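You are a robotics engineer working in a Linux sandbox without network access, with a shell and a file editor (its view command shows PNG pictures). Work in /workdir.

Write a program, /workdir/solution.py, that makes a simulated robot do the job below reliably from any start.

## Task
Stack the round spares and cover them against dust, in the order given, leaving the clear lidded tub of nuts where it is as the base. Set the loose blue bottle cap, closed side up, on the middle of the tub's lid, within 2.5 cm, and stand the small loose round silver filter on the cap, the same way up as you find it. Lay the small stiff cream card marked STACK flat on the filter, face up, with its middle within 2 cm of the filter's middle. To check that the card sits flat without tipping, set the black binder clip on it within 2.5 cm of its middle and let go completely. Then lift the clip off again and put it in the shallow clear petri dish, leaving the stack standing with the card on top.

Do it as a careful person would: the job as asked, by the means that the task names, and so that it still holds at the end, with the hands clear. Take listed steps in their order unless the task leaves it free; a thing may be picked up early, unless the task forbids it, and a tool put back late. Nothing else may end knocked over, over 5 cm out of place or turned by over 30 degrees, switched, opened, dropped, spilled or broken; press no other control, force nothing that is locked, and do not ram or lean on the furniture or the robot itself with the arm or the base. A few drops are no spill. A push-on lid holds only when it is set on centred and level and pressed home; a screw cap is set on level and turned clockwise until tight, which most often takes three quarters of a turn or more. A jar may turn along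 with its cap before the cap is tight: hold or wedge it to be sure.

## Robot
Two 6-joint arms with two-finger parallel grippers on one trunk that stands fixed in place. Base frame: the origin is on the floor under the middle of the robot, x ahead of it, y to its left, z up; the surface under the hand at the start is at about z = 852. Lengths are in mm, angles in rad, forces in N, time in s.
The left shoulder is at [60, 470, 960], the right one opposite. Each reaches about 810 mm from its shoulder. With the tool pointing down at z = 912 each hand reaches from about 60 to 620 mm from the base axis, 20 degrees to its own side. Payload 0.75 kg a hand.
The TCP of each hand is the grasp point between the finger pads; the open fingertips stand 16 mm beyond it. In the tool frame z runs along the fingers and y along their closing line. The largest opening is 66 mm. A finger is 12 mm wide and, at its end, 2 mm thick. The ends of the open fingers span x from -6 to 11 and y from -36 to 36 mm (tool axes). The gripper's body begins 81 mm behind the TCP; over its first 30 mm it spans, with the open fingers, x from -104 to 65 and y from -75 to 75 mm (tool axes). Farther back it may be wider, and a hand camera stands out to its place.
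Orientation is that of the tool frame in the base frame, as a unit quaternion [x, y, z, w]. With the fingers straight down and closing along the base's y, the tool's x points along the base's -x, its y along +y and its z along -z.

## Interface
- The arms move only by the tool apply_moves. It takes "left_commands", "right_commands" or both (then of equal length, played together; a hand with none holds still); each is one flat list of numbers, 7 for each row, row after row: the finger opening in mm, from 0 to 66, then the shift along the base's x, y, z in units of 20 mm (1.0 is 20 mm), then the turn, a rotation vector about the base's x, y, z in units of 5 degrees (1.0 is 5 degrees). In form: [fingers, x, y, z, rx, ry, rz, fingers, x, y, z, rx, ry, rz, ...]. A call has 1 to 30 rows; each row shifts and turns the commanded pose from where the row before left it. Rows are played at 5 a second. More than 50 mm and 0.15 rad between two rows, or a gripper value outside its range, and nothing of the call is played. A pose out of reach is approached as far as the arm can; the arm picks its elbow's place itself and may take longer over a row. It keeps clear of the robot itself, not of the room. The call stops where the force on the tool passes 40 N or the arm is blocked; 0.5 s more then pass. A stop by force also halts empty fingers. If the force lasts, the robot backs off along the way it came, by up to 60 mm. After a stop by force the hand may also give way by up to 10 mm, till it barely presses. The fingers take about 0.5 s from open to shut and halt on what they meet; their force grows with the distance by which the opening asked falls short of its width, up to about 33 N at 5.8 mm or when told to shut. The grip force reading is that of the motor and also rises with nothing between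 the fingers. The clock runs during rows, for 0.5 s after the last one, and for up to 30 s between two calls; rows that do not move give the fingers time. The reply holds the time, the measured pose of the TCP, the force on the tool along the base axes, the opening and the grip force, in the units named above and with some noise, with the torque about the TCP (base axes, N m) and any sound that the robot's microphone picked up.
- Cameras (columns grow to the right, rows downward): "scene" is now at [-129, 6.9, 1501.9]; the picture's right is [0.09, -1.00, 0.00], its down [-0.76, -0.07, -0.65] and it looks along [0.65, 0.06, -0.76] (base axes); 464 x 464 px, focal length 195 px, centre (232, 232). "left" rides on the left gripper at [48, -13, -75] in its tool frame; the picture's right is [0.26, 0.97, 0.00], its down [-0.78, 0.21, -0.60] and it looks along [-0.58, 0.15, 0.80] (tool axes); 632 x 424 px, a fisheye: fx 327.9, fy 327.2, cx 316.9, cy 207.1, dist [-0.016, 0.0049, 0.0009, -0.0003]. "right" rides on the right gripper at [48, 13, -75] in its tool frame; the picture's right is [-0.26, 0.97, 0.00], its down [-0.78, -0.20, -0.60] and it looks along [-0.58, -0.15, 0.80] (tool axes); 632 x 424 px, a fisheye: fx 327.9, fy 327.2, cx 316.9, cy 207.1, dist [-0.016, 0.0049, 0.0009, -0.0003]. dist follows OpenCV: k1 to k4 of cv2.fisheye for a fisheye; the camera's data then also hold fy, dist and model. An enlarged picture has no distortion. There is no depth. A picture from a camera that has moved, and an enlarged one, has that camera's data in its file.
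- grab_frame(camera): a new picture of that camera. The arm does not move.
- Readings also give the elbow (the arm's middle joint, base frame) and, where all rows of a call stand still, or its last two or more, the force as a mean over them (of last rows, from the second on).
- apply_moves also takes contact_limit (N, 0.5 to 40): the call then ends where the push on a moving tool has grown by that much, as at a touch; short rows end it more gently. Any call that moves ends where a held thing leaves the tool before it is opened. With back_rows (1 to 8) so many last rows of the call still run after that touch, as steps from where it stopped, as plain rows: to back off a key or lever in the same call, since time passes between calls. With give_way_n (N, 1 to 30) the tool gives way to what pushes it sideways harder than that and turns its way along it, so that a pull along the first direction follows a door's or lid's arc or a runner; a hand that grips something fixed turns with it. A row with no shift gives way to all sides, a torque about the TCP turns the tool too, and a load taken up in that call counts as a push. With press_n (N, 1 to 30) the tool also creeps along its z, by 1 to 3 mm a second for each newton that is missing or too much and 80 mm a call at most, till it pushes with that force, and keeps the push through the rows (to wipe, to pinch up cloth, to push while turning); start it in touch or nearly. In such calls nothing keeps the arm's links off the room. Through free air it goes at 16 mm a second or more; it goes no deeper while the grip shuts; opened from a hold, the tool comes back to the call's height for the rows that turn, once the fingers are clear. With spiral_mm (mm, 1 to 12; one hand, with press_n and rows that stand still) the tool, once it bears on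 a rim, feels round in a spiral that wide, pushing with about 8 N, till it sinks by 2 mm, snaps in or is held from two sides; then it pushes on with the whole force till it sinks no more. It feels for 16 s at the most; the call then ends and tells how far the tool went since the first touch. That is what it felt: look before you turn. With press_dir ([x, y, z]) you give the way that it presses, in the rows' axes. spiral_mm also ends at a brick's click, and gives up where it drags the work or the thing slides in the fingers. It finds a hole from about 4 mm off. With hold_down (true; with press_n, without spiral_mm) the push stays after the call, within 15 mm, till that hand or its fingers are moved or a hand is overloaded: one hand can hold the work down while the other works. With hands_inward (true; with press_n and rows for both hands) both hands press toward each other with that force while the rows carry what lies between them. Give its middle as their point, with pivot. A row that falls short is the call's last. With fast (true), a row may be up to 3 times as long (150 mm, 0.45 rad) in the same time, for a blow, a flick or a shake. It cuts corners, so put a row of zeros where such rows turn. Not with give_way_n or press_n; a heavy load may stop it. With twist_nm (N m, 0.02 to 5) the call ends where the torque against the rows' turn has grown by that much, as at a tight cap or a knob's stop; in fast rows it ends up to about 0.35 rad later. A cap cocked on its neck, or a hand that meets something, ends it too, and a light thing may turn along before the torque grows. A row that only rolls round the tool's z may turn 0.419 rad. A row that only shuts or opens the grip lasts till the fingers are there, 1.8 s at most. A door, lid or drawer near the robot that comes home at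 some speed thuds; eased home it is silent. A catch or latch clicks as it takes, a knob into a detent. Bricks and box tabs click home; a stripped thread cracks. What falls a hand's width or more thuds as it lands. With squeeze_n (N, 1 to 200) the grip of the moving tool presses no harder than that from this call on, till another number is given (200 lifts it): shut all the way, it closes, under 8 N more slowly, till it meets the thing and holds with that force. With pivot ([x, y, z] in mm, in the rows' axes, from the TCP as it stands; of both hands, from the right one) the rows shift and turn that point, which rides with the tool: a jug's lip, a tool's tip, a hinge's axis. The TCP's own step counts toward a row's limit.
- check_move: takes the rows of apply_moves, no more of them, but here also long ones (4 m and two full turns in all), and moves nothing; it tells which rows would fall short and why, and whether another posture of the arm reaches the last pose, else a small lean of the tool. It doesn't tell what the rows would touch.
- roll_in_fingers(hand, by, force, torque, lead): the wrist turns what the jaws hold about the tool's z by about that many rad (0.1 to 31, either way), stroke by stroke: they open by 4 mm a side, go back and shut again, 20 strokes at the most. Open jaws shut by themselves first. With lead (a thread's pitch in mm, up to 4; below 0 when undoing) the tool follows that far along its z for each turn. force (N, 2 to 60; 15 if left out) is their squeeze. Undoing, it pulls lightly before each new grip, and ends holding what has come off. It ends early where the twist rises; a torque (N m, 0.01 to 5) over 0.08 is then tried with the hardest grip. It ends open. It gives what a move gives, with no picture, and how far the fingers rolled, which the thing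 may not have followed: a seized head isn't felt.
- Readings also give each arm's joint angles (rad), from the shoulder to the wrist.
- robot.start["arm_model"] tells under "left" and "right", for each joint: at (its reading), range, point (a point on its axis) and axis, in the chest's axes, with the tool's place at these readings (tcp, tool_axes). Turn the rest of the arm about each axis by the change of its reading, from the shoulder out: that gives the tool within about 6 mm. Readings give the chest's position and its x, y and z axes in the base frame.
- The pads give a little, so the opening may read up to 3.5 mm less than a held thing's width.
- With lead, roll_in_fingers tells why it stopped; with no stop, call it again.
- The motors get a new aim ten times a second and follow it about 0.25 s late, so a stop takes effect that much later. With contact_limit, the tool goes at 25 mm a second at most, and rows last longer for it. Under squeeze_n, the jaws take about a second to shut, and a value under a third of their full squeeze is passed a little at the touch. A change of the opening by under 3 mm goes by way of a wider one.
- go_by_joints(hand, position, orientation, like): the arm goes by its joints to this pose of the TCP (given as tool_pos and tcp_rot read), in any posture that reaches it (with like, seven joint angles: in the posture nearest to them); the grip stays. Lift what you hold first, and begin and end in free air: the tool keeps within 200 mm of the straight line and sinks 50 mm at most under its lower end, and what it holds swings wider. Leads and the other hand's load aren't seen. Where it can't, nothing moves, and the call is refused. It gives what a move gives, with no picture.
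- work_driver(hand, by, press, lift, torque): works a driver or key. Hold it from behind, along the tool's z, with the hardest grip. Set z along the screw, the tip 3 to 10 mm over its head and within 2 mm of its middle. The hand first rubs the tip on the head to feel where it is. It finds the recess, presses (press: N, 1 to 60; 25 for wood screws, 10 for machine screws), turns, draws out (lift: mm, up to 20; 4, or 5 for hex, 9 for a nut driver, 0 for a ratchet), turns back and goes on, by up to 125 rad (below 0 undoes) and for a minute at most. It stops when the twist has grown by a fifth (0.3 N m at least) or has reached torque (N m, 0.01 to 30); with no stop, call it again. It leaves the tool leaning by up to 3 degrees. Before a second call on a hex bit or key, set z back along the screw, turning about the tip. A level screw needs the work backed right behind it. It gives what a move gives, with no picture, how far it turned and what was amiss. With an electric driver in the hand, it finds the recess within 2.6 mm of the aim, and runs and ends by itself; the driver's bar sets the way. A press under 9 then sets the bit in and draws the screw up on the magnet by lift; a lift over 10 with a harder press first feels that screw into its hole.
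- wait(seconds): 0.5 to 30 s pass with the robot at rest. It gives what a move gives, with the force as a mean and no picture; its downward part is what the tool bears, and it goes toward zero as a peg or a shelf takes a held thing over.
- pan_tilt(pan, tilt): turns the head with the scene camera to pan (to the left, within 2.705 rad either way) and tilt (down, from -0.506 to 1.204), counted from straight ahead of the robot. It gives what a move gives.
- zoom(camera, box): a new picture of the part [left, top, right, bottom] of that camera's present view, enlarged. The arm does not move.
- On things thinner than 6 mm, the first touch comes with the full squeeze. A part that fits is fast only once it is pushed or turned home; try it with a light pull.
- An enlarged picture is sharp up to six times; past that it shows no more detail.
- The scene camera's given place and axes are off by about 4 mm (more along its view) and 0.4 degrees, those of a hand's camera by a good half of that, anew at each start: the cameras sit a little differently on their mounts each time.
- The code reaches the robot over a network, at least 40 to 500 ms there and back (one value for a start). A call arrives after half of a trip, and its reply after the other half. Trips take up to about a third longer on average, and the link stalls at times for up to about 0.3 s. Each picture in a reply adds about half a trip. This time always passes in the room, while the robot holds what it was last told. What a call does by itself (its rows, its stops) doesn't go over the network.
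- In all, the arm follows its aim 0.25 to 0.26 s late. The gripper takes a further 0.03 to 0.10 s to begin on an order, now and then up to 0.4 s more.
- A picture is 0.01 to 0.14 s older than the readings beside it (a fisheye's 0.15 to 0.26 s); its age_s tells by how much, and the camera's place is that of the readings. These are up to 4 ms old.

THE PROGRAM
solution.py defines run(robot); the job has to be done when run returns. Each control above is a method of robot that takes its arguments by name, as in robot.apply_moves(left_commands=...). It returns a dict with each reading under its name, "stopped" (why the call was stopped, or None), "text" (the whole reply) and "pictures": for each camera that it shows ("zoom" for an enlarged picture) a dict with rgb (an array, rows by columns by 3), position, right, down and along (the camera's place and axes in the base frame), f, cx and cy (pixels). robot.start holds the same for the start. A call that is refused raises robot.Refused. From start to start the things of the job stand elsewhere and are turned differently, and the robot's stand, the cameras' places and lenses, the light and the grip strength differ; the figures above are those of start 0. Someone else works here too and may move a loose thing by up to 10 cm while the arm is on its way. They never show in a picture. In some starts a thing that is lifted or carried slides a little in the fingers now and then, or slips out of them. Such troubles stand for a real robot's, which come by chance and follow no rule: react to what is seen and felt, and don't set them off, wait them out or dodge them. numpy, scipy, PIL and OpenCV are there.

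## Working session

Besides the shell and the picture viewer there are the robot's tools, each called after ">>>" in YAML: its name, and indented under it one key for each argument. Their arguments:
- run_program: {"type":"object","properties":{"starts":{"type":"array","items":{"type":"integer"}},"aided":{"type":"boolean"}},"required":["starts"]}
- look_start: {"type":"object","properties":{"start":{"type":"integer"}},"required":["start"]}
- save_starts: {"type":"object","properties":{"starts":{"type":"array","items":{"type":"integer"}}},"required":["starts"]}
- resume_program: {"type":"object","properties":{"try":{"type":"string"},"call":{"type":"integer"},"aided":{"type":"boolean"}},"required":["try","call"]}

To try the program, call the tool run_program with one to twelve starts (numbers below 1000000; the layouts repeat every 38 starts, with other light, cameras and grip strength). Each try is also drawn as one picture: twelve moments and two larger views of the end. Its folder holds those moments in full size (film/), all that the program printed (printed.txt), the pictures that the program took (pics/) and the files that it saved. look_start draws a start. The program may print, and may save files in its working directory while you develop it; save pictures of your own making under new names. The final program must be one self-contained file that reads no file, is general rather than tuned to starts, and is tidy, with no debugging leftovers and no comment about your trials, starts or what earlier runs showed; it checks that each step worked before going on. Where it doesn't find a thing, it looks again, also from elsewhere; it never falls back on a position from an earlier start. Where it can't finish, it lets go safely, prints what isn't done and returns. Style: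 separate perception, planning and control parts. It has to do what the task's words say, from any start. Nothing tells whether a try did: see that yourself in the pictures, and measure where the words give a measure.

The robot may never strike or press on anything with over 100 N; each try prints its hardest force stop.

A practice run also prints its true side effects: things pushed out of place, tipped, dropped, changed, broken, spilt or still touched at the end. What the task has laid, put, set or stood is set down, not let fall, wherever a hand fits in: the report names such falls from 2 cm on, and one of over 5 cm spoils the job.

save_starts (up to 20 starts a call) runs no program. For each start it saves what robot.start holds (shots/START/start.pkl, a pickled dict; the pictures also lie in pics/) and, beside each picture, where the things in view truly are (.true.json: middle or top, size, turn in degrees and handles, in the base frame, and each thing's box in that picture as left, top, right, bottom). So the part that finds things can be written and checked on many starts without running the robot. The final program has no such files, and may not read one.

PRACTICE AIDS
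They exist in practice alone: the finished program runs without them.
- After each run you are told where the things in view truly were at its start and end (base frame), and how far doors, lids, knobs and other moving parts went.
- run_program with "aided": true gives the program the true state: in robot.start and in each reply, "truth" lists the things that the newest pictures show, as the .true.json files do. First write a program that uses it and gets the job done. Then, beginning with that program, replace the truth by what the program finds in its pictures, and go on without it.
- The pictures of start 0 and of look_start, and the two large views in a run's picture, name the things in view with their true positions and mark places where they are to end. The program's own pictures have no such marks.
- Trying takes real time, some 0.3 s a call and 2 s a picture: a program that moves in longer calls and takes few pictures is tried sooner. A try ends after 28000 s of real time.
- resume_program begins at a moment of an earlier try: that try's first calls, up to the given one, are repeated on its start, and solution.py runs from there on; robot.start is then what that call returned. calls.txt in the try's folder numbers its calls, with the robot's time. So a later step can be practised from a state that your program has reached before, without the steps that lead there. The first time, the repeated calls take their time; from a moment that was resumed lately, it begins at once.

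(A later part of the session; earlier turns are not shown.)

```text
The stack stands with the card on top, and the clip is in the dish.

start 66: the program ran to its end; ended at 371 s after 211 calls; force stops 0; side effects: none; picture: runs/028_start66/film.png
truly, at the start (base frame, mm): cap middle [550.0, 250.0, 865.0], turned -90.0 degrees; tub lid middle [600.0, 92.0, 973.0], turned -29.0 degrees; spare filter middle [475.0, 211.0, 863.0], turned 58.0 degrees; sample card middle [370.0, -205.0, 918.0], turned -90.0 degrees; binder clip middle [439.0, -58.0, 858.0], turned -113.0 degrees; weighing dish top [415.0, 111.0, 856.0], turned 50.0 degrees; pump button middle [224.0, 747.0, 1042.0], slid to -0.0 (shut 0.0, open 2.0); print button middle [225.0, 842.0, 1042.0], slid to -0.0 (shut 0.0, open 2.0); right lid latch middle [248.0, 685.0, 978.0], turned to 90.0 degrees (shut 0.0, open 90.0); printer flap middle [223.0, 795.0, 985.0], turned to 0.0 degrees (shut 0.0, open 80.0); analyser lid middle [280.0, 932.0, 1181.0], turned to 183.5 degrees (shut 0.0, open 184.0); heater switch middle [247.0, 982.0, 1134.0], turned to -11.0 degrees (shut -11.0, open 11.0); box of nitrile gloves middle [370.0, -270.0, 885.0], turned -90.0 degrees; clip jaw middle [439.0, -59.0, 864.0], turned to -0.0 degrees (shut 0.0, open 35.0); power button middle [225.0, 813.0, 914.0], slid to -0.0 (shut 0.0, open 2.0); mains connector middle [504.0, -61.0, 860.0], turned 0.0 degrees
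truly, at the end (base frame, mm): cap middle [598.0, 94.0, 987.0], turned -83.0 degrees; tub lid middle [598.0, 94.0, 973.0], turned -29.0 degrees; spare filter middle [597.0, 97.0, 1011.0], turned 88.0 degrees; sample card middle [594.0, 99.0, 1023.0], turned -63.0 degrees; binder clip middle [419.0, 117.0, 862.0], turned -173.0 degrees; weighing dish top [422.0, 112.0, 856.0], turned 50.0 degrees; left toolbox latch middle [532.0, -389.0, 991.0], turned to -0.0 degrees (shut 0.0, open 100.0); box of nitrile gloves middle [370.0, -270.0, 885.0], turned -90.0 degrees; right lid latch middle [248.0, 685.0, 978.0], turned to 90.0 degrees (shut 0.0, open 90.0); mains adaptor middle [504.0, -436.0, 873.0], turned -90.0 degrees; toolbox lid middle [629.0, -510.0, 1020.0], turned to -0.0 degrees (shut 0.0, open 105.0); right toolbox latch middle [542.0, -629.0, 991.0], turned to -0.0 degrees (shut 0.0, open 100.0); tube cap middle [588.0, 518.0, 953.0], turned -90.0 degrees; result slip middle [497.0, -290.0, 852.0], its own corners [[472.0, -210.0, 852.0], [472.0, -370.0, 852.0], [522.0, -370.0, 853.0], [522.0, -210.0, 852.0]], 100% lying open; toolbox handle middle [648.0, -509.0, 1033.0], turned to -0.0 degrees (shut 0.0, open 95.0)
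truly, parts that move: pump button slides from 0 (shut) to 2 (open) mm: -0 at the start, -0 to -0 on the way, -0 at the end; print button slides from 0 (shut) to 2 (open) mm: -0 at the start, -0 to -0 on the way, -0 at the end; right lid latch turns from 0 (shut) to 90 (open) degrees: 90 at the start, 90 to 90 on the way, 90 at the end; printer flap turns from 0 (shut) to 80 (open) degrees: 0 at the start, 0 to 0 on the way, 0 at the end; analyser lid turns from 0 (shut) to 184 (open) degrees: 183.5 at the start, 183.5 to 183.5 on the way, 183.5 at the end; heater switch turns from -11 (shut) to 11 (open) degrees: -11 at the start, -11 to -11 on the way, -11 at the end; clip jaw turns from 0 (shut) to 35 (open) degrees: -0 at the start, -0 to -0 on the way, -0 at the end; power button slides from 0 (shut) to 2 (open) mm: -0 at the start, -0 to -0 on the way, -0 at the end
The stack stands with the card on top, and the clip is in the dish.

start 69: the program ran to its end; ended at 510 s after 284 calls; force stops 0; side effects: sample card was dropped, not set down; picture: runs/028_start69/film.png
truly, at the start (base frame, mm): cap middle [600.0, 300.0, 865.0], turned -90.0 degrees; tub lid middle [581.0, 132.0, 973.0], turned 101.0 degrees; spare filter middle [520.0, 400.0, 863.0], turned -38.0 degrees; sample card middle [420.0, -155.0, 918.0], turned -90.0 degrees; weighing dish top [358.0, 168.0, 856.0], turned 63.0 degrees; pump button middle [274.0, 797.0, 1042.0], slid to -0.0 (shut 0.0, open 2.0); right lid latch middle [298.0, 735.0, 978.0], turned to 90.0 degrees (shut 0.0, open 90.0); printer flap middle [272.0, 845.0, 985.0], turned to 0.0 degrees (shut 0.0, open 80.0); power button middle [275.0, 863.0, 914.0], slid to -0.0 (shut 0.0, open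 2.0); box of nitrile gloves middle [420.0, -220.0, 885.0], turned -90.0 degrees; analyser lid middle [330.0, 982.0, 1181.0], turned to 183.5 degrees (shut 0.0, open 184.0); petri dish middle [358.0, 168.0, 859.0], turned 63.0 degrees; clip jaw middle [535.0, -129.0, 864.0], turned to -0.0 degrees (shut 0.0, open 35.0); dust cap middle [271.0, 996.0, 916.0], turned -91.0 degrees; mains connector middle [554.0, -11.0, 860.0], turned 0.0 degrees; right fuse cap middle [273.0, 1034.0, 915.0], turned -91.0 degrees
truly, at the end (base frame, mm): cap middle [580.0, 130.0, 987.0], turned -91.0 degrees; tub lid middle [578.0, 134.0, 973.0], turned 101.0 degrees; spare filter middle [577.0, 131.0, 1011.0], turned -30.0 degrees; sample card middle [481.0, 214.0, 852.0], turned -94.0 degrees; binder clip middle [294.0, 53.0, 865.0], turned -21.0 degrees; weighing dish top [358.0, 168.0, 856.0], turned 63.0 degrees; left toolbox latch middle [582.0, -339.0, 991.0], turned to -0.0 degrees (shut 0.0, open 100.0); box of nitrile gloves middle [420.0, -220.0, 885.0], turned -90.0 degrees; petri dish middle [358.0, 168.0, 859.0], turned 63.0 degrees; right lid latch middle [298.0, 735.0, 978.0], turned to 90.0 degrees (shut 0.0, open 90.0); right toolbox latch middle [592.0, -579.0, 991.0], turned to -0.0 degrees (shut 0.0, open 100.0); mains adaptor middle [554.0, -386.0, 873.0], turned -90.0 degrees
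truly, parts that move: pump button slides from 0 (shut) to 2 (open) mm: -0 at the start, -0 to -0 on the way, -0 at the end; right lid latch turns from 0 (shut) to 90 (open) degrees: 90 at the start, 90 to 90 on the way, 90 at the end; printer flap turns from 0 (shut) to 80 (open) degrees: 0 at the start, 0 to 0 on the way, 0 at the end; power button slides from 0 (shut) to 2 (open) mm: -0 at the start, -0 to -0 on the way, -0 at the end; analyser lid turns from 0 (shut) to 184 (open) degrees: 183.5 at the start, 183.5 to 183.5 on the way, 183.5 at the end; clip jaw turns from 0 (shut) to 35 (open) degrees: -0 at the start, -0 to -0 on the way, -0 at the end; toolbox lid turns from 0 (shut) to 105 (open) degrees: -0 at the start, -0 to -0 on the way, -0 at the end; toolbox handle turns from 0 (shut) to 95 (open) degrees: -0 at the start, -0 to -0 on the way, -0 at the end
Stopped: the card cannot be found
Not done: put the clip in the dish
Not done: leave the stack standing with the card on top

start 71: the program ran to its end; ended at 207 s after 133 calls; force stops 0; side effects: none; picture: runs/028_start71/film.png
truly, at the start (base frame, mm): cap middle [650.0, 300.0, 865.0], turned -90.0 degrees; tub lid middle [661.0, 153.0, 973.0], turned -80.0 degrees; spare filter middle [388.0, 259.0, 863.0], turned 64.0 degrees; sample card middle [470.0, -155.0, 918.0], turned -90.0 degrees; binder clip middle [499.0, -21.0, 858.0], turned 129.0 degrees; weighing dish top [378.0, 83.0, 856.0], turned 3.0 degrees; right lid latch middle [348.0, 735.0, 978.0], turned to 90.0 degrees (shut 0.0, open 90.0); printer flap middle [322.0, 845.0, 985.0], turned to 0.0 degrees (shut 0.0, open 80.0); petri dish middle [378.0, 83.0, 859.0], turned 3.0 degrees; box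 of nitrile gloves middle [470.0, -220.0, 885.0], turned -90.0 degrees; clip jaw middle [498.0, -22.0, 864.0], turned to -0.0 degrees (shut 0.0, open 35.0); analyser lid middle [380.0, 982.0, 1181.0], turned to 183.5 degrees (shut 0.0, open 184.0); heater switch middle [347.0, 1032.0, 1134.0], turned to -11.0 degrees (shut -11.0, open 11.0); dust cap middle [320.0, 996.0, 916.0], turned -91.0 degrees; mains connector middle [604.0, -11.0, 860.0], turned 0.0 degrees; right fuse cap middle [323.0, 1034.0, 915.0], turned -91.0 degrees
truly, at the end (base frame, mm): cap middle [662.0, 154.0, 987.0], turned -91.0 degrees; tub lid middle [658.0, 155.0, 973.0], turned -80.0 degrees; spare filter middle [661.0, 153.0, 1011.0], turned 93.0 degrees; sample card middle [470.0, -155.0, 918.0], turned -90.0 degrees; binder clip middle [499.0, -21.0, 858.0], turned 129.0 degrees; weighing dish top [378.0, 83.0, 856.0], turned 3.0 degrees; box of nitrile gloves middle [470.0, -220.0, 885.0], turned -90.0 degrees; left toolbox latch middle [632.0, -339.0, 991.0], turned to -0.0 degrees (shut 0.0, open 100.0); right lid latch middle [348.0, 735.0, 978.0], turned to 90.0 degrees (shut 0.0, open 90.0)
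truly, parts that move: right lid latch turns from 0 (shut) to 90 (open) degrees: 90 at the start, 90 to 90 on the way, 90 at the end; printer flap turns from 0 (shut) to 80 (open) degrees: 0 at the start, 0 to 0 on the way, 0 at the end; clip jaw turns from 0 (shut) to 35 (open) degrees: -0 at the start, -0 to -0 on the way, -0 at the end; analyser lid turns from 0 (shut) to 184 (open) degrees: 183.5 at the start, 183.5 to 183.5 on the way, 183.5 at the end; heater switch turns from -11 (shut) to 11 (open) degrees: -11 at the start, -11 to -11 on the way, -11 at the end; left toolbox latch turns from 0 (shut) to 100 (open) degrees: -0 at the start, -0 to -0 on the way, -0 at the end; toolbox lid turns from 0 (shut) to 105 (open) degrees: -0 at the start, -0 to -0 on the way, -0 at the end; toolbox handle turns from 0 (shut) to 95 (open) degrees: -0 at the start, -0 to -0 on the way, -0 at the end
Stopped: no hand can bring the card to the filter
Not done: lay the card on the filter
Not done: set the clip on the card and let go
Not done: put the clip in the dish
Not done: leave the stack standing with the card on top

start 75: the program ran to its end; ended at 821 s after 378 calls; force stops 0; side effects: none; picture: runs/028_start75/film.png
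truly, at the start (base frame, mm): cap middle [550.0, 200.0, 865.0], turned -90.0 degrees; tub lid middle [491.0, 71.0, 973.0], turned -7.0 degrees; spare filter middle [363.0, 318.0, 863.0], turned -114.0 degrees; sample card middle [370.0, -255.0, 918.0], turned -90.0 degrees; binder clip middle [392.0, -142.0, 858.0], turned -111.0 degrees; weighing dish top [346.0, 151.0, 856.0], turned -42.0 degrees; read key middle [243.0, 755.0, 1128.0], slid to -0.0 (shut 0.0, open 2.0); span key middle [244.0, 792.0, 1128.0], slid to -0.0 (shut 0.0, open 2.0); pump button middle [224.0, 697.0, 1042.0], slid to -0.0 (shut 0.0, open 2.0); print button middle [225.0, 792.0, 1042.0], slid to -0.0 (shut 0.0, open 2.0); analyser lid middle [280.0, 882.0, 1181.0], turned to 183.5 degrees (shut 0.0, open 184.0); printer flap middle [223.0, 745.0, 985.0], turned to 0.0 degrees (shut 0.0, open 80.0); right lid latch middle [248.0, 635.0, 978.0], turned to 90.0 degrees (shut 0.0, open 90.0); clip jaw middle [392.0, -143.0, 864.0], turned to -0.0 degrees (shut 0.0, open 35.0); power button middle [225.0, 763.0, 914.0], slid to -0.0 (shut 0.0, open 2.0); box of nitrile gloves middle [370.0, -320.0, 885.0], turned -90.0 degrees
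truly, at the end (base frame, mm): cap middle [490.0, 72.0, 987.0], turned -85.0 degrees; tub lid middle [488.0, 74.0, 973.0], turned -6.0 degrees; spare filter middle [489.0, 73.0, 1011.0], turned -161.0 degrees; sample card middle [487.0, 73.0, 1023.0], turned -71.0 degrees; binder clip middle [337.0, 146.0, 862.0], turned -105.0 degrees; weighing dish top [344.0, 144.0, 856.0], turned -42.0 degrees; left toolbox latch middle [532.0, -439.0, 991.0], turned to -0.0 degrees (shut 0.0, open 100.0); box of nitrile gloves middle [372.0, -316.0, 885.0], turned -89.0 degrees; right lid latch middle [248.0, 635.0, 978.0], turned to 90.0 degrees (shut 0.0, open 90.0); tube cap middle [588.0, 468.0, 953.0], turned -90.0 degrees; result slip middle [497.0, -340.0, 852.0], its own corners [[472.0, -260.0, 852.0], [472.0, -420.0, 852.0], [522.0, -420.0, 853.0], [522.0, -260.0, 852.0]], 100% lying open; mains adaptor middle [504.0, -486.0, 873.0], turned -90.0 degrees; clip jaw middle [338.0, 146.0, 868.0], turned to -0.0 degrees (shut 0.0, open 35.0); tube cap middle [588.0, 510.0, 953.0], turned -90.0 degrees; petri dish middle [344.0, 144.0, 859.0], turned -42.0 degrees; toolbox lid middle [629.0, -560.0, 1020.0], turned to -0.0 degrees (shut 0.0, open 105.0)
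truly, parts that move: read key slides from 0 (shut) to 2 (open) mm: -0 at the start, -0 to -0 on the way, -0 at the end; span key slides from 0 (shut) to 2 (open) mm: -0 at the start, -0 to -0 on the way, -0 at the end; pump button slides from 0 (shut) to 2 (open) mm: -0 at the start, -0 to -0 on the way, -0 at the end; print button slides from 0 (shut) to 2 (open) mm: -0 at the start, -0 to -0 on the way, -0 at the end; analyser lid turns from 0 (shut) to 184 (open) degrees: 183.5 at the start, 183.5 to 183.5 on the way, 183.5 at the end; printer flap turns from 0 (shut) to 80 (open) degrees: 0 at the start, 0 to 0 on the way, 0 at the end; right lid latch turns from 0 (shut) to 90 (open) degrees: 90 at the start, 90 to 90 on the way, 90 at the end; clip jaw turns from 0 (shut) to 35 (open) degrees: -0 at the start, -0 to -0 on the way, -0 at the end
Trouble: the card is not where it was
The stack stands with the card on top, and the clip is in the dish.

start 76: the program ran to its end; ended at 377 s after 210 calls; force stops 0; side effects: none; picture: runs/028_start76/film.png
truly, at the start (base frame, mm): cap middle [600.0, 250.0, 865.0], turned -90.0 degrees; tub lid middle [581.0, 148.0, 973.0], turned 81.0 degrees; spare filter middle [495.0, 333.0, 863.0], turned -175.0 degrees; sample card middle [420.0, -205.0, 918.0], turned -90.0 degrees; weighing dish top [333.0, 158.0, 856.0], turned -134.0 degrees; pump button middle [274.0, 747.0, 1042.0], slid to -0.0 (shut 0.0, open 2.0); right lid latch middle [298.0, 685.0, 978.0], turned to 90.0 degrees (shut 0.0, open 90.0); print button middle [275.0, 842.0, 1042.0], slid to -0.0 (shut 0.0, open 2.0); printer flap middle [273.0, 795.0, 985.0], turned to 0.0 degrees (shut 0.0, open 80.0); analyser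 lid middle [330.0, 932.0, 1181.0], turned to 183.5 degrees (shut 0.0, open 184.0); clip jaw middle [483.0, -31.0, 864.0], turned to -0.0 degrees (shut 0.0, open 35.0); power button middle [275.0, 813.0, 914.0], slid to -0.0 (shut 0.0, open 2.0); heater switch middle [297.0, 982.0, 1134.0], turned to -11.0 degrees (shut -11.0, open 11.0); petri dish middle [333.0, 158.0, 859.0], turned -134.0 degrees; box of nitrile gloves middle [420.0, -270.0, 885.0], turned -90.0 degrees; mains connector middle [554.0, -61.0, 860.0], turned 0.0 degrees
truly, at the end (base frame, mm): cap middle [580.0, 147.0, 987.0], turned -54.0 degrees; tub lid middle [578.0, 149.0, 973.0], turned 81.0 degrees; spare filter middle [579.0, 145.0, 1011.0], turned -162.0 degrees; sample card middle [575.0, 144.0, 1023.0], turned -59.0 degrees; binder clip middle [336.0, 152.0, 862.0], turned 7.0 degrees; weighing dish top [337.0, 158.0, 856.0], turned -134.0 degrees; box of nitrile gloves middle [420.0, -270.0, 885.0], turned -90.0 degrees; left toolbox latch middle [582.0, -389.0, 991.0], turned to -0.0 degrees (shut 0.0, open 100.0); clip jaw middle [336.0, 153.0, 868.0], turned to -0.0 degrees (shut 0.0, open 35.0); petri dish middle [337.0, 158.0, 859.0], turned -134.0 degrees; mains adaptor middle [554.0, -436.0, 873.0], turned -90.0 degrees
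truly, parts that move: pump button slides from 0 (shut) to 2 (open) mm: -0 at the start, -0 to -0 on the way, -0 at the end; right lid latch turns from 0 (shut) to 90 (open) degrees: 90 at the start, 90 to 90 on the way, 90 at the end; print button slides from 0 (shut) to 2 (open) mm: -0 at the start, -0 to -0 on the way, -0 at the end; printer flap turns from 0 (shut) to 80 (open) degrees: 0 at the start, 0 to 0 on the way, 0 at the end; analyser lid turns from 0 (shut) to 184 (open) degrees: 183.5 at the start, 183.5 to 183.5 on the way, 183.5 at the end; clip jaw turns from 0 (shut) to 35 (open) degrees: -0 at the start, -0 to -0 on the way, -0 at the end; power button slides from 0 (shut) to 2 (open) mm: -0 at the start, -0 to -0 on the way, -0 at the end; heater switch turns from -11 (shut) to 11 (open) degrees: -11 at the start, -11 to -11 on the way, -11 at the end
The stack stands with the card on top, and the clip is in the dish.
```

```bash
cd /workdir; ls; ls runs | tail -15; wc -l src/*; cat runs/028_start55/log.txt | head -150
```

```text
build.py
dev
mont.py
pics
runs
shots
solution.py
src
src_012
start0
tabulate.py
view
025_start57
025_start59
027_start55
028_start55
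028_start56
028_start57
028_start61
028_start63
028_start64
028_start65
028_start66
028_start69
028_start71
028_start75
028_start76
    39 src/00_header.py
   250 src/10_geometry.py
   201 src/20_calibration.py
   355 src/30_shapes.py
   132 src/40_eyes.py
   400 src/50_planning.py
   278 src/60_control.py
   176 src/70_scout.py
   119 src/80_handler.py
   195 src/90_job.py
  2145 total
[39 t60 v-1] force right [-20.6, -12.4, -15.9] q3 0.90
[45 t74 v-1] misfit [np.float64(0.0014), np.float64(0.0009)] 13
[45 t74 v-1] search tub scene [(0.69, [542.0, 68.0, 852.0]), (0.25, [532.0, 66.0, 852.0]), (0.17, [485.0, -94.0, 852.0])]
[46 t74 v0] again tub [(0.72, [542.0, 68.0, 852.0]), (0.27, [532.0, 67.0, 852.0]), (0.11, [553.0, 67.0, 852.0])]
[46 t74 v0] search cap scene [(0.84, [601.0, 200.0, 852.0]), (0.3, [574.0, 193.0, 852.0]), (0.25, [771.0, 414.0, 852.0])]
[47 t74 v1] again cap [(0.85, [601.0, 200.0, 852.0])]
[47 t74 v1] search filter scene [(0.75, [343.0, 177.0, 852.0]), (0.27, [705.0, -59.0, 852.0]), (0.27, [561.0, 515.0, 852.0])]
[48 t74 v2] again filter [(0.76, [343.0, 177.0, 852.0])]
[48 t74 v2] search dish scene [(0.43, [468.0, -64.0, 852.0]), (0.3, [457.0, -63.0, 852.0]), (0.2, [634.0, -290.0, 852.0])]
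[50 t74 v4] again dish [(0.49, [468.0, -64.0, 852.0]), (0.46, [468.0, -64.0, 852.0]), (0.24, [457.0, -63.0, 852.0])]
[50 t74 v4] search card scene [(0.71, [423.0, -256.0, 918.0]), (0.47, [582.0, -75.0, 918.0]), (0.44, [410.0, -256.0, 918.0])]
[53 t74 v7] again card [(0.73, [423.0, -256.0, 918.0]), (0.72, [423.0, -256.0, 918.0]), (0.44, [590.0, -75.0, 918.0])]
[54 t74 v7] search glove box scene [(0.44, [425.0, -321.0, 852.0]), (0.27, [446.0, -321.0, 852.0]), (0.25, [462.0, -321.0, 852.0])]
[56 t74 v9] again glove box [(0.4, [425.0, -321.0, 852.0]), (0.4, [425.0, -321.0, 852.0]), (0.27, [446.0, -321.0, 852.0])]
[56 t74 v9] search clip scene [(0.54, [424.0, -174.0, 852.0]), (0.25, [738.0, 58.0, 852.0]), (0.25, [682.0, 470.0, 852.0])]
[57 t74 v10] again clip [(0.55, [424.0, -175.0, 852.0]), (0.21, [424.0, -174.0, 852.0]), (0.11, [423.0, -174.0, 852.0])]
[59 t74 v12] scene cap 0.88 [-0.01 -0.01  0.  ] 0.00
[60 t74 v13] scene tub 0.73 [ 0.03 -0.01  0.  ] 0.00
[60 t74 v13] plan cap 1.04
[62 t102 v14] close cap 0.60 [-0.79 -0.85  0.08] 0.00
[65 t107 v14] settle 0.66
[66 t107 v15] close cap 0.60 [-0.74  0.94  0.04] 0.00
[67 t112 v15] eased [ 0.63 -0.71  2.1 ]
[68 t114 v15] width 46.20
[71 t119 v16] TRUE lifted ('cap', ([601.0, 196.0, 909.0], -90.0, 4, [893.0, 924.0])) ('tub', ([542.0, 68.0, 973.0], 81.0, 0, [971.0, 974.0]))
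[72 t119 v17] held cap 0.61 [ 0.17 -0.83  0.6 ] [ 0.05  0.54 -0.05] 46.20
[72 t119 v17] place cap 0.49
[74 t125 v18] close tub 0.67 [ 1.08  0.11 -1.79] 0.00
[75 t125 v19] held cap 0.57 [ 0.93 -0.47 -0.13] [-0.28 -0.79  0.19] 46.20
[76 t129 v19] settle 2.22
[77 t129 v20] close tub 0.61 [-0.28 -0.01  0.27] 0.00
[78 t129 v21] held cap 0.65 [ 0.1  -0.42  0.08] [ 0.18 -0.62 -0.11] 46.20
[79 t132 v21] eased [-0.37 -0.93  3.24]
[80 t132 v22] TRUE down ('cap', ([541.0, 69.0, 988.0], -84.0, 2, [974.0, 1002.0])) ('tub', ([537.0, 73.0, 973.0], 80.0, 0, [971.0, 975.0]))
[84 t144 v23] scene cap 0.80 [1.42 1.4  0.  ] 0.00
[84 t144 v23] DONE cap tub
[84 t144 v23] TRUE done ('cap', ([541.0, 69.0, 987.0], -84.0, 0, [974.0, 1000.0])) ('tub', ([537.0, 73.0, 973.0], 80.0, 0, [971.0, 974.0]))
[85 t144 v24] scene filter 0.78 [ 0.02 -0.01  0.  ] 0.00
[86 t144 v25] scene cap 0.81 [-0.01  0.06  0.  ] 0.00
[86 t144 v25] plan filter 1.32
[89 t154 v26] close filter 0.78 [-0.22 -1.22  1.3 ] 0.00
[96 t164 v26] settle 1.19
[97 t164 v27] close filter 0.63 [ 0.09  0.23 -0.21] 0.00
[98 t169 v27] eased [ 0.24 -2.66  1.51]
[99 t171 v27] width 35.70
[102 t177 v28] TRUE lifted ('filter', ([343.0, 174.0, 907.0], -79.0, 4, [894.0, 919.0])) ('cap', ([541.0, 69.0, 987.0], -84.0, 0, [974.0, 1000.0]))
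[103 t177 v29] held filter 0.60 [ 0.65 -0.12  0.74] [ 0.28 -1.55 -0.18] 35.70
[103 t177 v29] place filter 0.75
[105 t184 v30] close cap 0.65 [-1.34  0.01  0.15] 0.00
[106 t184 v31] held filter 0.54 [ 0.33 -0.44 -1.04] [ 0.46  1.57 -0.31] 35.70
[107 t188 v31] force left [21.0, -17.1, 3.2] q3 1.05
[109 t191 v31] settle 1.16
[110 t191 v32] close cap 0.49 [0.04 0.16 0.44] 0.00
[111 t191 v33] held filter 0.47 [-0.29 -0.52  0.11] [ 1.47  0.01 -1.  ] 35.70
[112 t195 v33] eased [0.19 1.04 0.48]
[113 t195 v34] TRUE down ('filter', ([540.0, 72.0, 1012.0], -110.0, 0, [1000.0, 1023.0])) ('cap', ([541.0, 69.0, 987.0], -84.0, 0, [974.0, 1001.0]))
[117 t207 v35] scene filter 0.75 [-0.51  2.47  0.  ] 0.00
[117 t207 v35] DONE filter cap
[117 t207 v35] TRUE done ('filter', ([540.0, 72.0, 1011.0], -110.0, 0, [1000.0, 1022.0])) ('cap', ([541.0, 69.0, 987.0], -84.0, 0, [974.0, 1000.0]))
[118 t207 v36] scene card 0.80 [0.05 0.05 0.  ] 0.34
[119 t207 v37] scene filter 0.77 [-0.    0.04  0.  ] 0.00
[120 t207 v38] scene glove box 0.42 [0.05 0.3  0.  ] 0.07
[120 t207 v38] plan card 3.49
[121 t207 v39] scene clip 0.64 [0.74 0.68 0.  ] 2.31
[125 t223 v40] scene card 0.79 [-0.06 -0.04  0.  ] -0.04
[130 t232 v40] settle 0.77
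[131 t233 v40] eased [-0.49 -0.63  0.73]
[132 t237 v40] width 0.00
[135 t243 v41] TRUE lifted ('card', ([415.0, -242.0, 959.0], -90.0, 8, [950.0, 968.0])) ('filter', ([540.0, 72.0, 1011.0], -110.0, 0, [1000.0, 1022.0]))
[136 t243 v42] held card 0.72 [-1.96 -0.61 -0.52] [ 0.34 -0.06  0.52] 0.00
[136 t243 v42] place card 0.87
[138 t250 v43] close cap 0.51 [-2.45 -0.12  1.78] 0.00
[139 t250 v44] held card 0.83 [ 1.65 -0.74  0.1 ] [0.01 0.4  0.55] 0.00
[141 t254 v44] settle 0.54
[142 t254 v45] close cap 0.55 [0.42 0.11 0.33] 0.00
[143 t254 v46] held card 0.79 [0.89 0.05 0.02] [-0.02  0.13  0.09] 0.00
[144 t258 v46] eased [-0.39 -1.14  2.11]
[145 t258 v47] TRUE down ('card', ([539.0, 71.0, 1024.0], -77.0, 1, [1024.0, 1025.0])) ('filter', ([540.0, 72.0, 1011.0], -110.0, 0, [1000.0, 1022.0]))
[150 t273 v48] scene card 0.91 [-1.43 -0.31  0.  ] -0.17
[150 t273 v48] DONE card filter
[150 t273 v48] TRUE done ('card', ([539.0, 71.0, 1023.0], -77.0, 0, [1022.0, 1023.0])) ('filter', ([540.0, 72.0, 1011.0], -110.0, 0, [1000.0, 1022.0]))
[151 t273 v49] scene clip 0.66 [-0.54 -0.43  0.  ] -3.39
[152 t273 v50] scene card 0.91 [-0.09 -0.03  0.  ] -0.00
[152 t273 v50] plan clip 4.14
[155 t283 v51] close clip 0.69 [ 0.36 -0.03  0.84] 3.28
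[156 t287 v51] force left [-12.1, 28.1, 2.4] q3 0.66
[157 t289 v51] settle 1.43
[158 t289 v52] close clip 0.61 [-1.51  1.56  0.71] -0.52
[159 t292 v52] eased [ 2.98 -0.88  0.9 ]
[160 t295 v52] force left [12.9, -29.9, -4.0] q3 0.69
[161 t296 v52] dipped [-2.    2.57 -0.19]
[162 t298 v52] width 25.40
[164 t303 v52] force left [13.6, -27.9, -5.3] q3 0.81
[165 t303 v53] TRUE lifted ('clip', ([418.0, -170.0, 894.0], 42.0, 1, [887.0, 901.0])) ('card', ([539.0, 71.0, 1023.0], -77.0, 0, [1022.0, 1023.0]))
[166 t303 v54] held clip 0.52 [-0.62  0.46 -2.02] [-0.06  0.09 -0.01] 25.40
[166 t303 v54] place clip 0.90
[168 t309 v55] close card 0.76 [-1.22  0.07  1.39] 0.33
[169 t309 v56] held clip 0.60 [-0.57 -0.01  0.47] [ 0.04 -0.02  0.19] 25.40
[172 t316 v56] settle 0.77
[173 t316 v57] close card 0.76 [-1.24 -0.15  0.01] 0.29
[174 t316 v58] held clip 0.59 [-0.41 -0.08 -0.08] [ 0.04 -0.07  0.15] 25.40
[175 t319 v58] eased [ 0.59 -1.97  3.91]
[176 t319 v59] TRUE down ('clip', ([547.0, 68.0, 1031.0], 75.0, 1, [1025.0, 1037.0])) ('card', ([539.0, 71.0, 1023.0], -77.0, 0, [1022.0, 1023.0]))
[180 t331 v60] scene clip 0.59 [ 1.62 -2.34  0.  ] 2.03
[180 t331 v60] DONE clip card
[180 t331 v60] TRUE done ('clip', ([547.0, 68.0, 1029.0], 75.0, 0, [1022.0, 1035.0])) ('card', ([539.0, 71.0, 1023.0], -77.0, 0, [1022.0, 1023.0]))
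[181 t331 v61] scene clip 0.60 [ 0.03 -0.09  0.  ] -0.40
[182 t331 v62] scene card 0.86 [-0.04 -0.    0.  ] -0.05
[183 t331 v63] scene dish 0.53 [-0.05  0.04  0.  ] 0.00
[183 t331 v63] plan clip 1.93
[185 t338 v64] close clip 0.67 [-2.77  0.78  2.62] -0.15
[187 t342 v64] settle 0.44
[188 t342 v65] close clip 0.60 [ 0.7  -0.45 -0.17] -1.41
[189 t346 v65] eased [ 0.   -1.44  0.5 ]
[191 t349 v65] dipped [-1.88 -0.63  0.93]
[192 t350 v65] width 25.40
[195 t355 v66] TRUE lifted ('clip', ([544.0, 64.0, 1070.0], 76.0, 3, [1062.0, 1077.0])) ('card', ([539.0, 71.0, 1023.0], -77.0, 0, [1022.0, 1023.0]))
[196 t355 v67] held clip 0.56 [ 0.36  0.08 -0.08] [-0.1   0.19 -0.26] 25.40
[196 t355 v67] place clip 0.99
[198 t360 v68] close dish 0.64 [0.92 0.59 0.42] 0.00
[199 t360 v69] held clip 0.51 [-0.75  0.28 -2.52] [-0.5  -5.94  0.24] 25.40
[200 t366 v69] force left [7.7, -14.5, 1.5] q3 0.84
[200 t366 v69] MISHAP the left hand has lost what it held
[201 t366 v70] TRUE mishap ('clip', ([490.0, -72.0, 867.0], 68.0, 19, [855.0, 880.0])) ('card', ([539.0, 71.0, 1023.0], -77.0, 0, [1022.0, 1023.0]))
[203 t372 v70] search clip scene [(0.3, [494.0, -72.0, 856.0]), (0.22, [499.0, -91.0, 856.0]), (0.22, [468.0, -223.0, 918.0])]
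[206 t372 v73] again clip [(0.27, [497.0, -72.0, 856.0]), (0.2, [467.0, -224.0, 918.0]), (0.19, [499.0, -91.0, 856.0])]
[215 t372 v73] search clip scene [(0.31, [494.0, -71.0, 856.0]), (0.3, [559.0, 90.0, 1022.0]), (0.25, [682.0, 470.0, 852.0])]
[218 t372 v76] again clip [(0.28, [497.0, -72.0, 856.0]), (0.25, [682.0, 470.0, 852.0]), (0.24, [561.0, 93.0, 1022.0])]
[227 t372 v76] search clip scene [(0.31, [494.0, -71.0, 856.0]), (0.29, [239.0, -44.0, 852.0]), (0.29, [498.0, -72.0, 852.0])]
[230 t372 v79] again clip [(0.28, [497.0, -72.0, 856.0]), (0.28, [501.0, -73.0, 852.0]), (0.17, [498.0, -72.0, 856.0])]
[231 t399 v79] force right [-18.5, -16.8, -12.5] q3 0.83
[236 t404 v79] search clip right [(0.38, [492.0, -70.0, 852.0]), (0.36, [491.0, -71.0, 856.0]), (0.33, [728.0, -140.0, 852.0])]
[242 t414 v79] search clip right [(0.41, [494.0, -69.0, 856.0]), (0.38, [497.0, -68.0, 852.0]), (0.3, [501.0, -51.0, 856.0])]
[243 t414 v80] scene card 0.87 [0.03 0.03 0.  ] -0.11
[244 t414 v81] scene dish 0.48 [0.48 0.41 0.  ] 0.00
[244 t414 v81] plan clip 3.20
[247 t426 v82] close clip 0.47 [-1.45 -2.54  4.38] -3.18
[251 t433 v82] force left [10.8, -24.0, -6.7] q3 0.87
[255 t439 v82] settle 1.37
[256 t439 v83] close clip 0.51 [-2.44  0.41  0.59] 1.97
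[257 t442 v83] eased [-0.57  0.83 -1.64]
[260 t447 v83] dipped [-1.49 -0.29 -0.62]
[261 t448 v83] width 25.80
[263 t453 v83] force left [12.8, -24.7, -4.9] q3 0.88
[264 t453 v84] TRUE lifted ('clip', ([481.0, -71.0, 906.0], 70.0, 20, [893.0, 919.0])) ('card', ([539.0, 71.0, 1023.0], -77.0, 0, [1022.0, 1023.0]))
[265 t453 v85] held clip 0.36 [0.54 0.08 0.8 ] [ 0.08 -0.08  0.14] 25.80
[265 t453 v85] place clip 1.20
[266 t456 v85] force left [-5.7, 13.2, -2.6] q3 1.07
[266 t456 v85] MISHAP the left hand has lost what it held
[267 t456 v86] TRUE mishap ('clip', ([466.0, -88.0, 869.0], -119.0, 135, [850.0, 888.0])) ('card', ([539.0, 71.0, 1023.0], -77.0, 0, [1022.0, 1023.0]))
```

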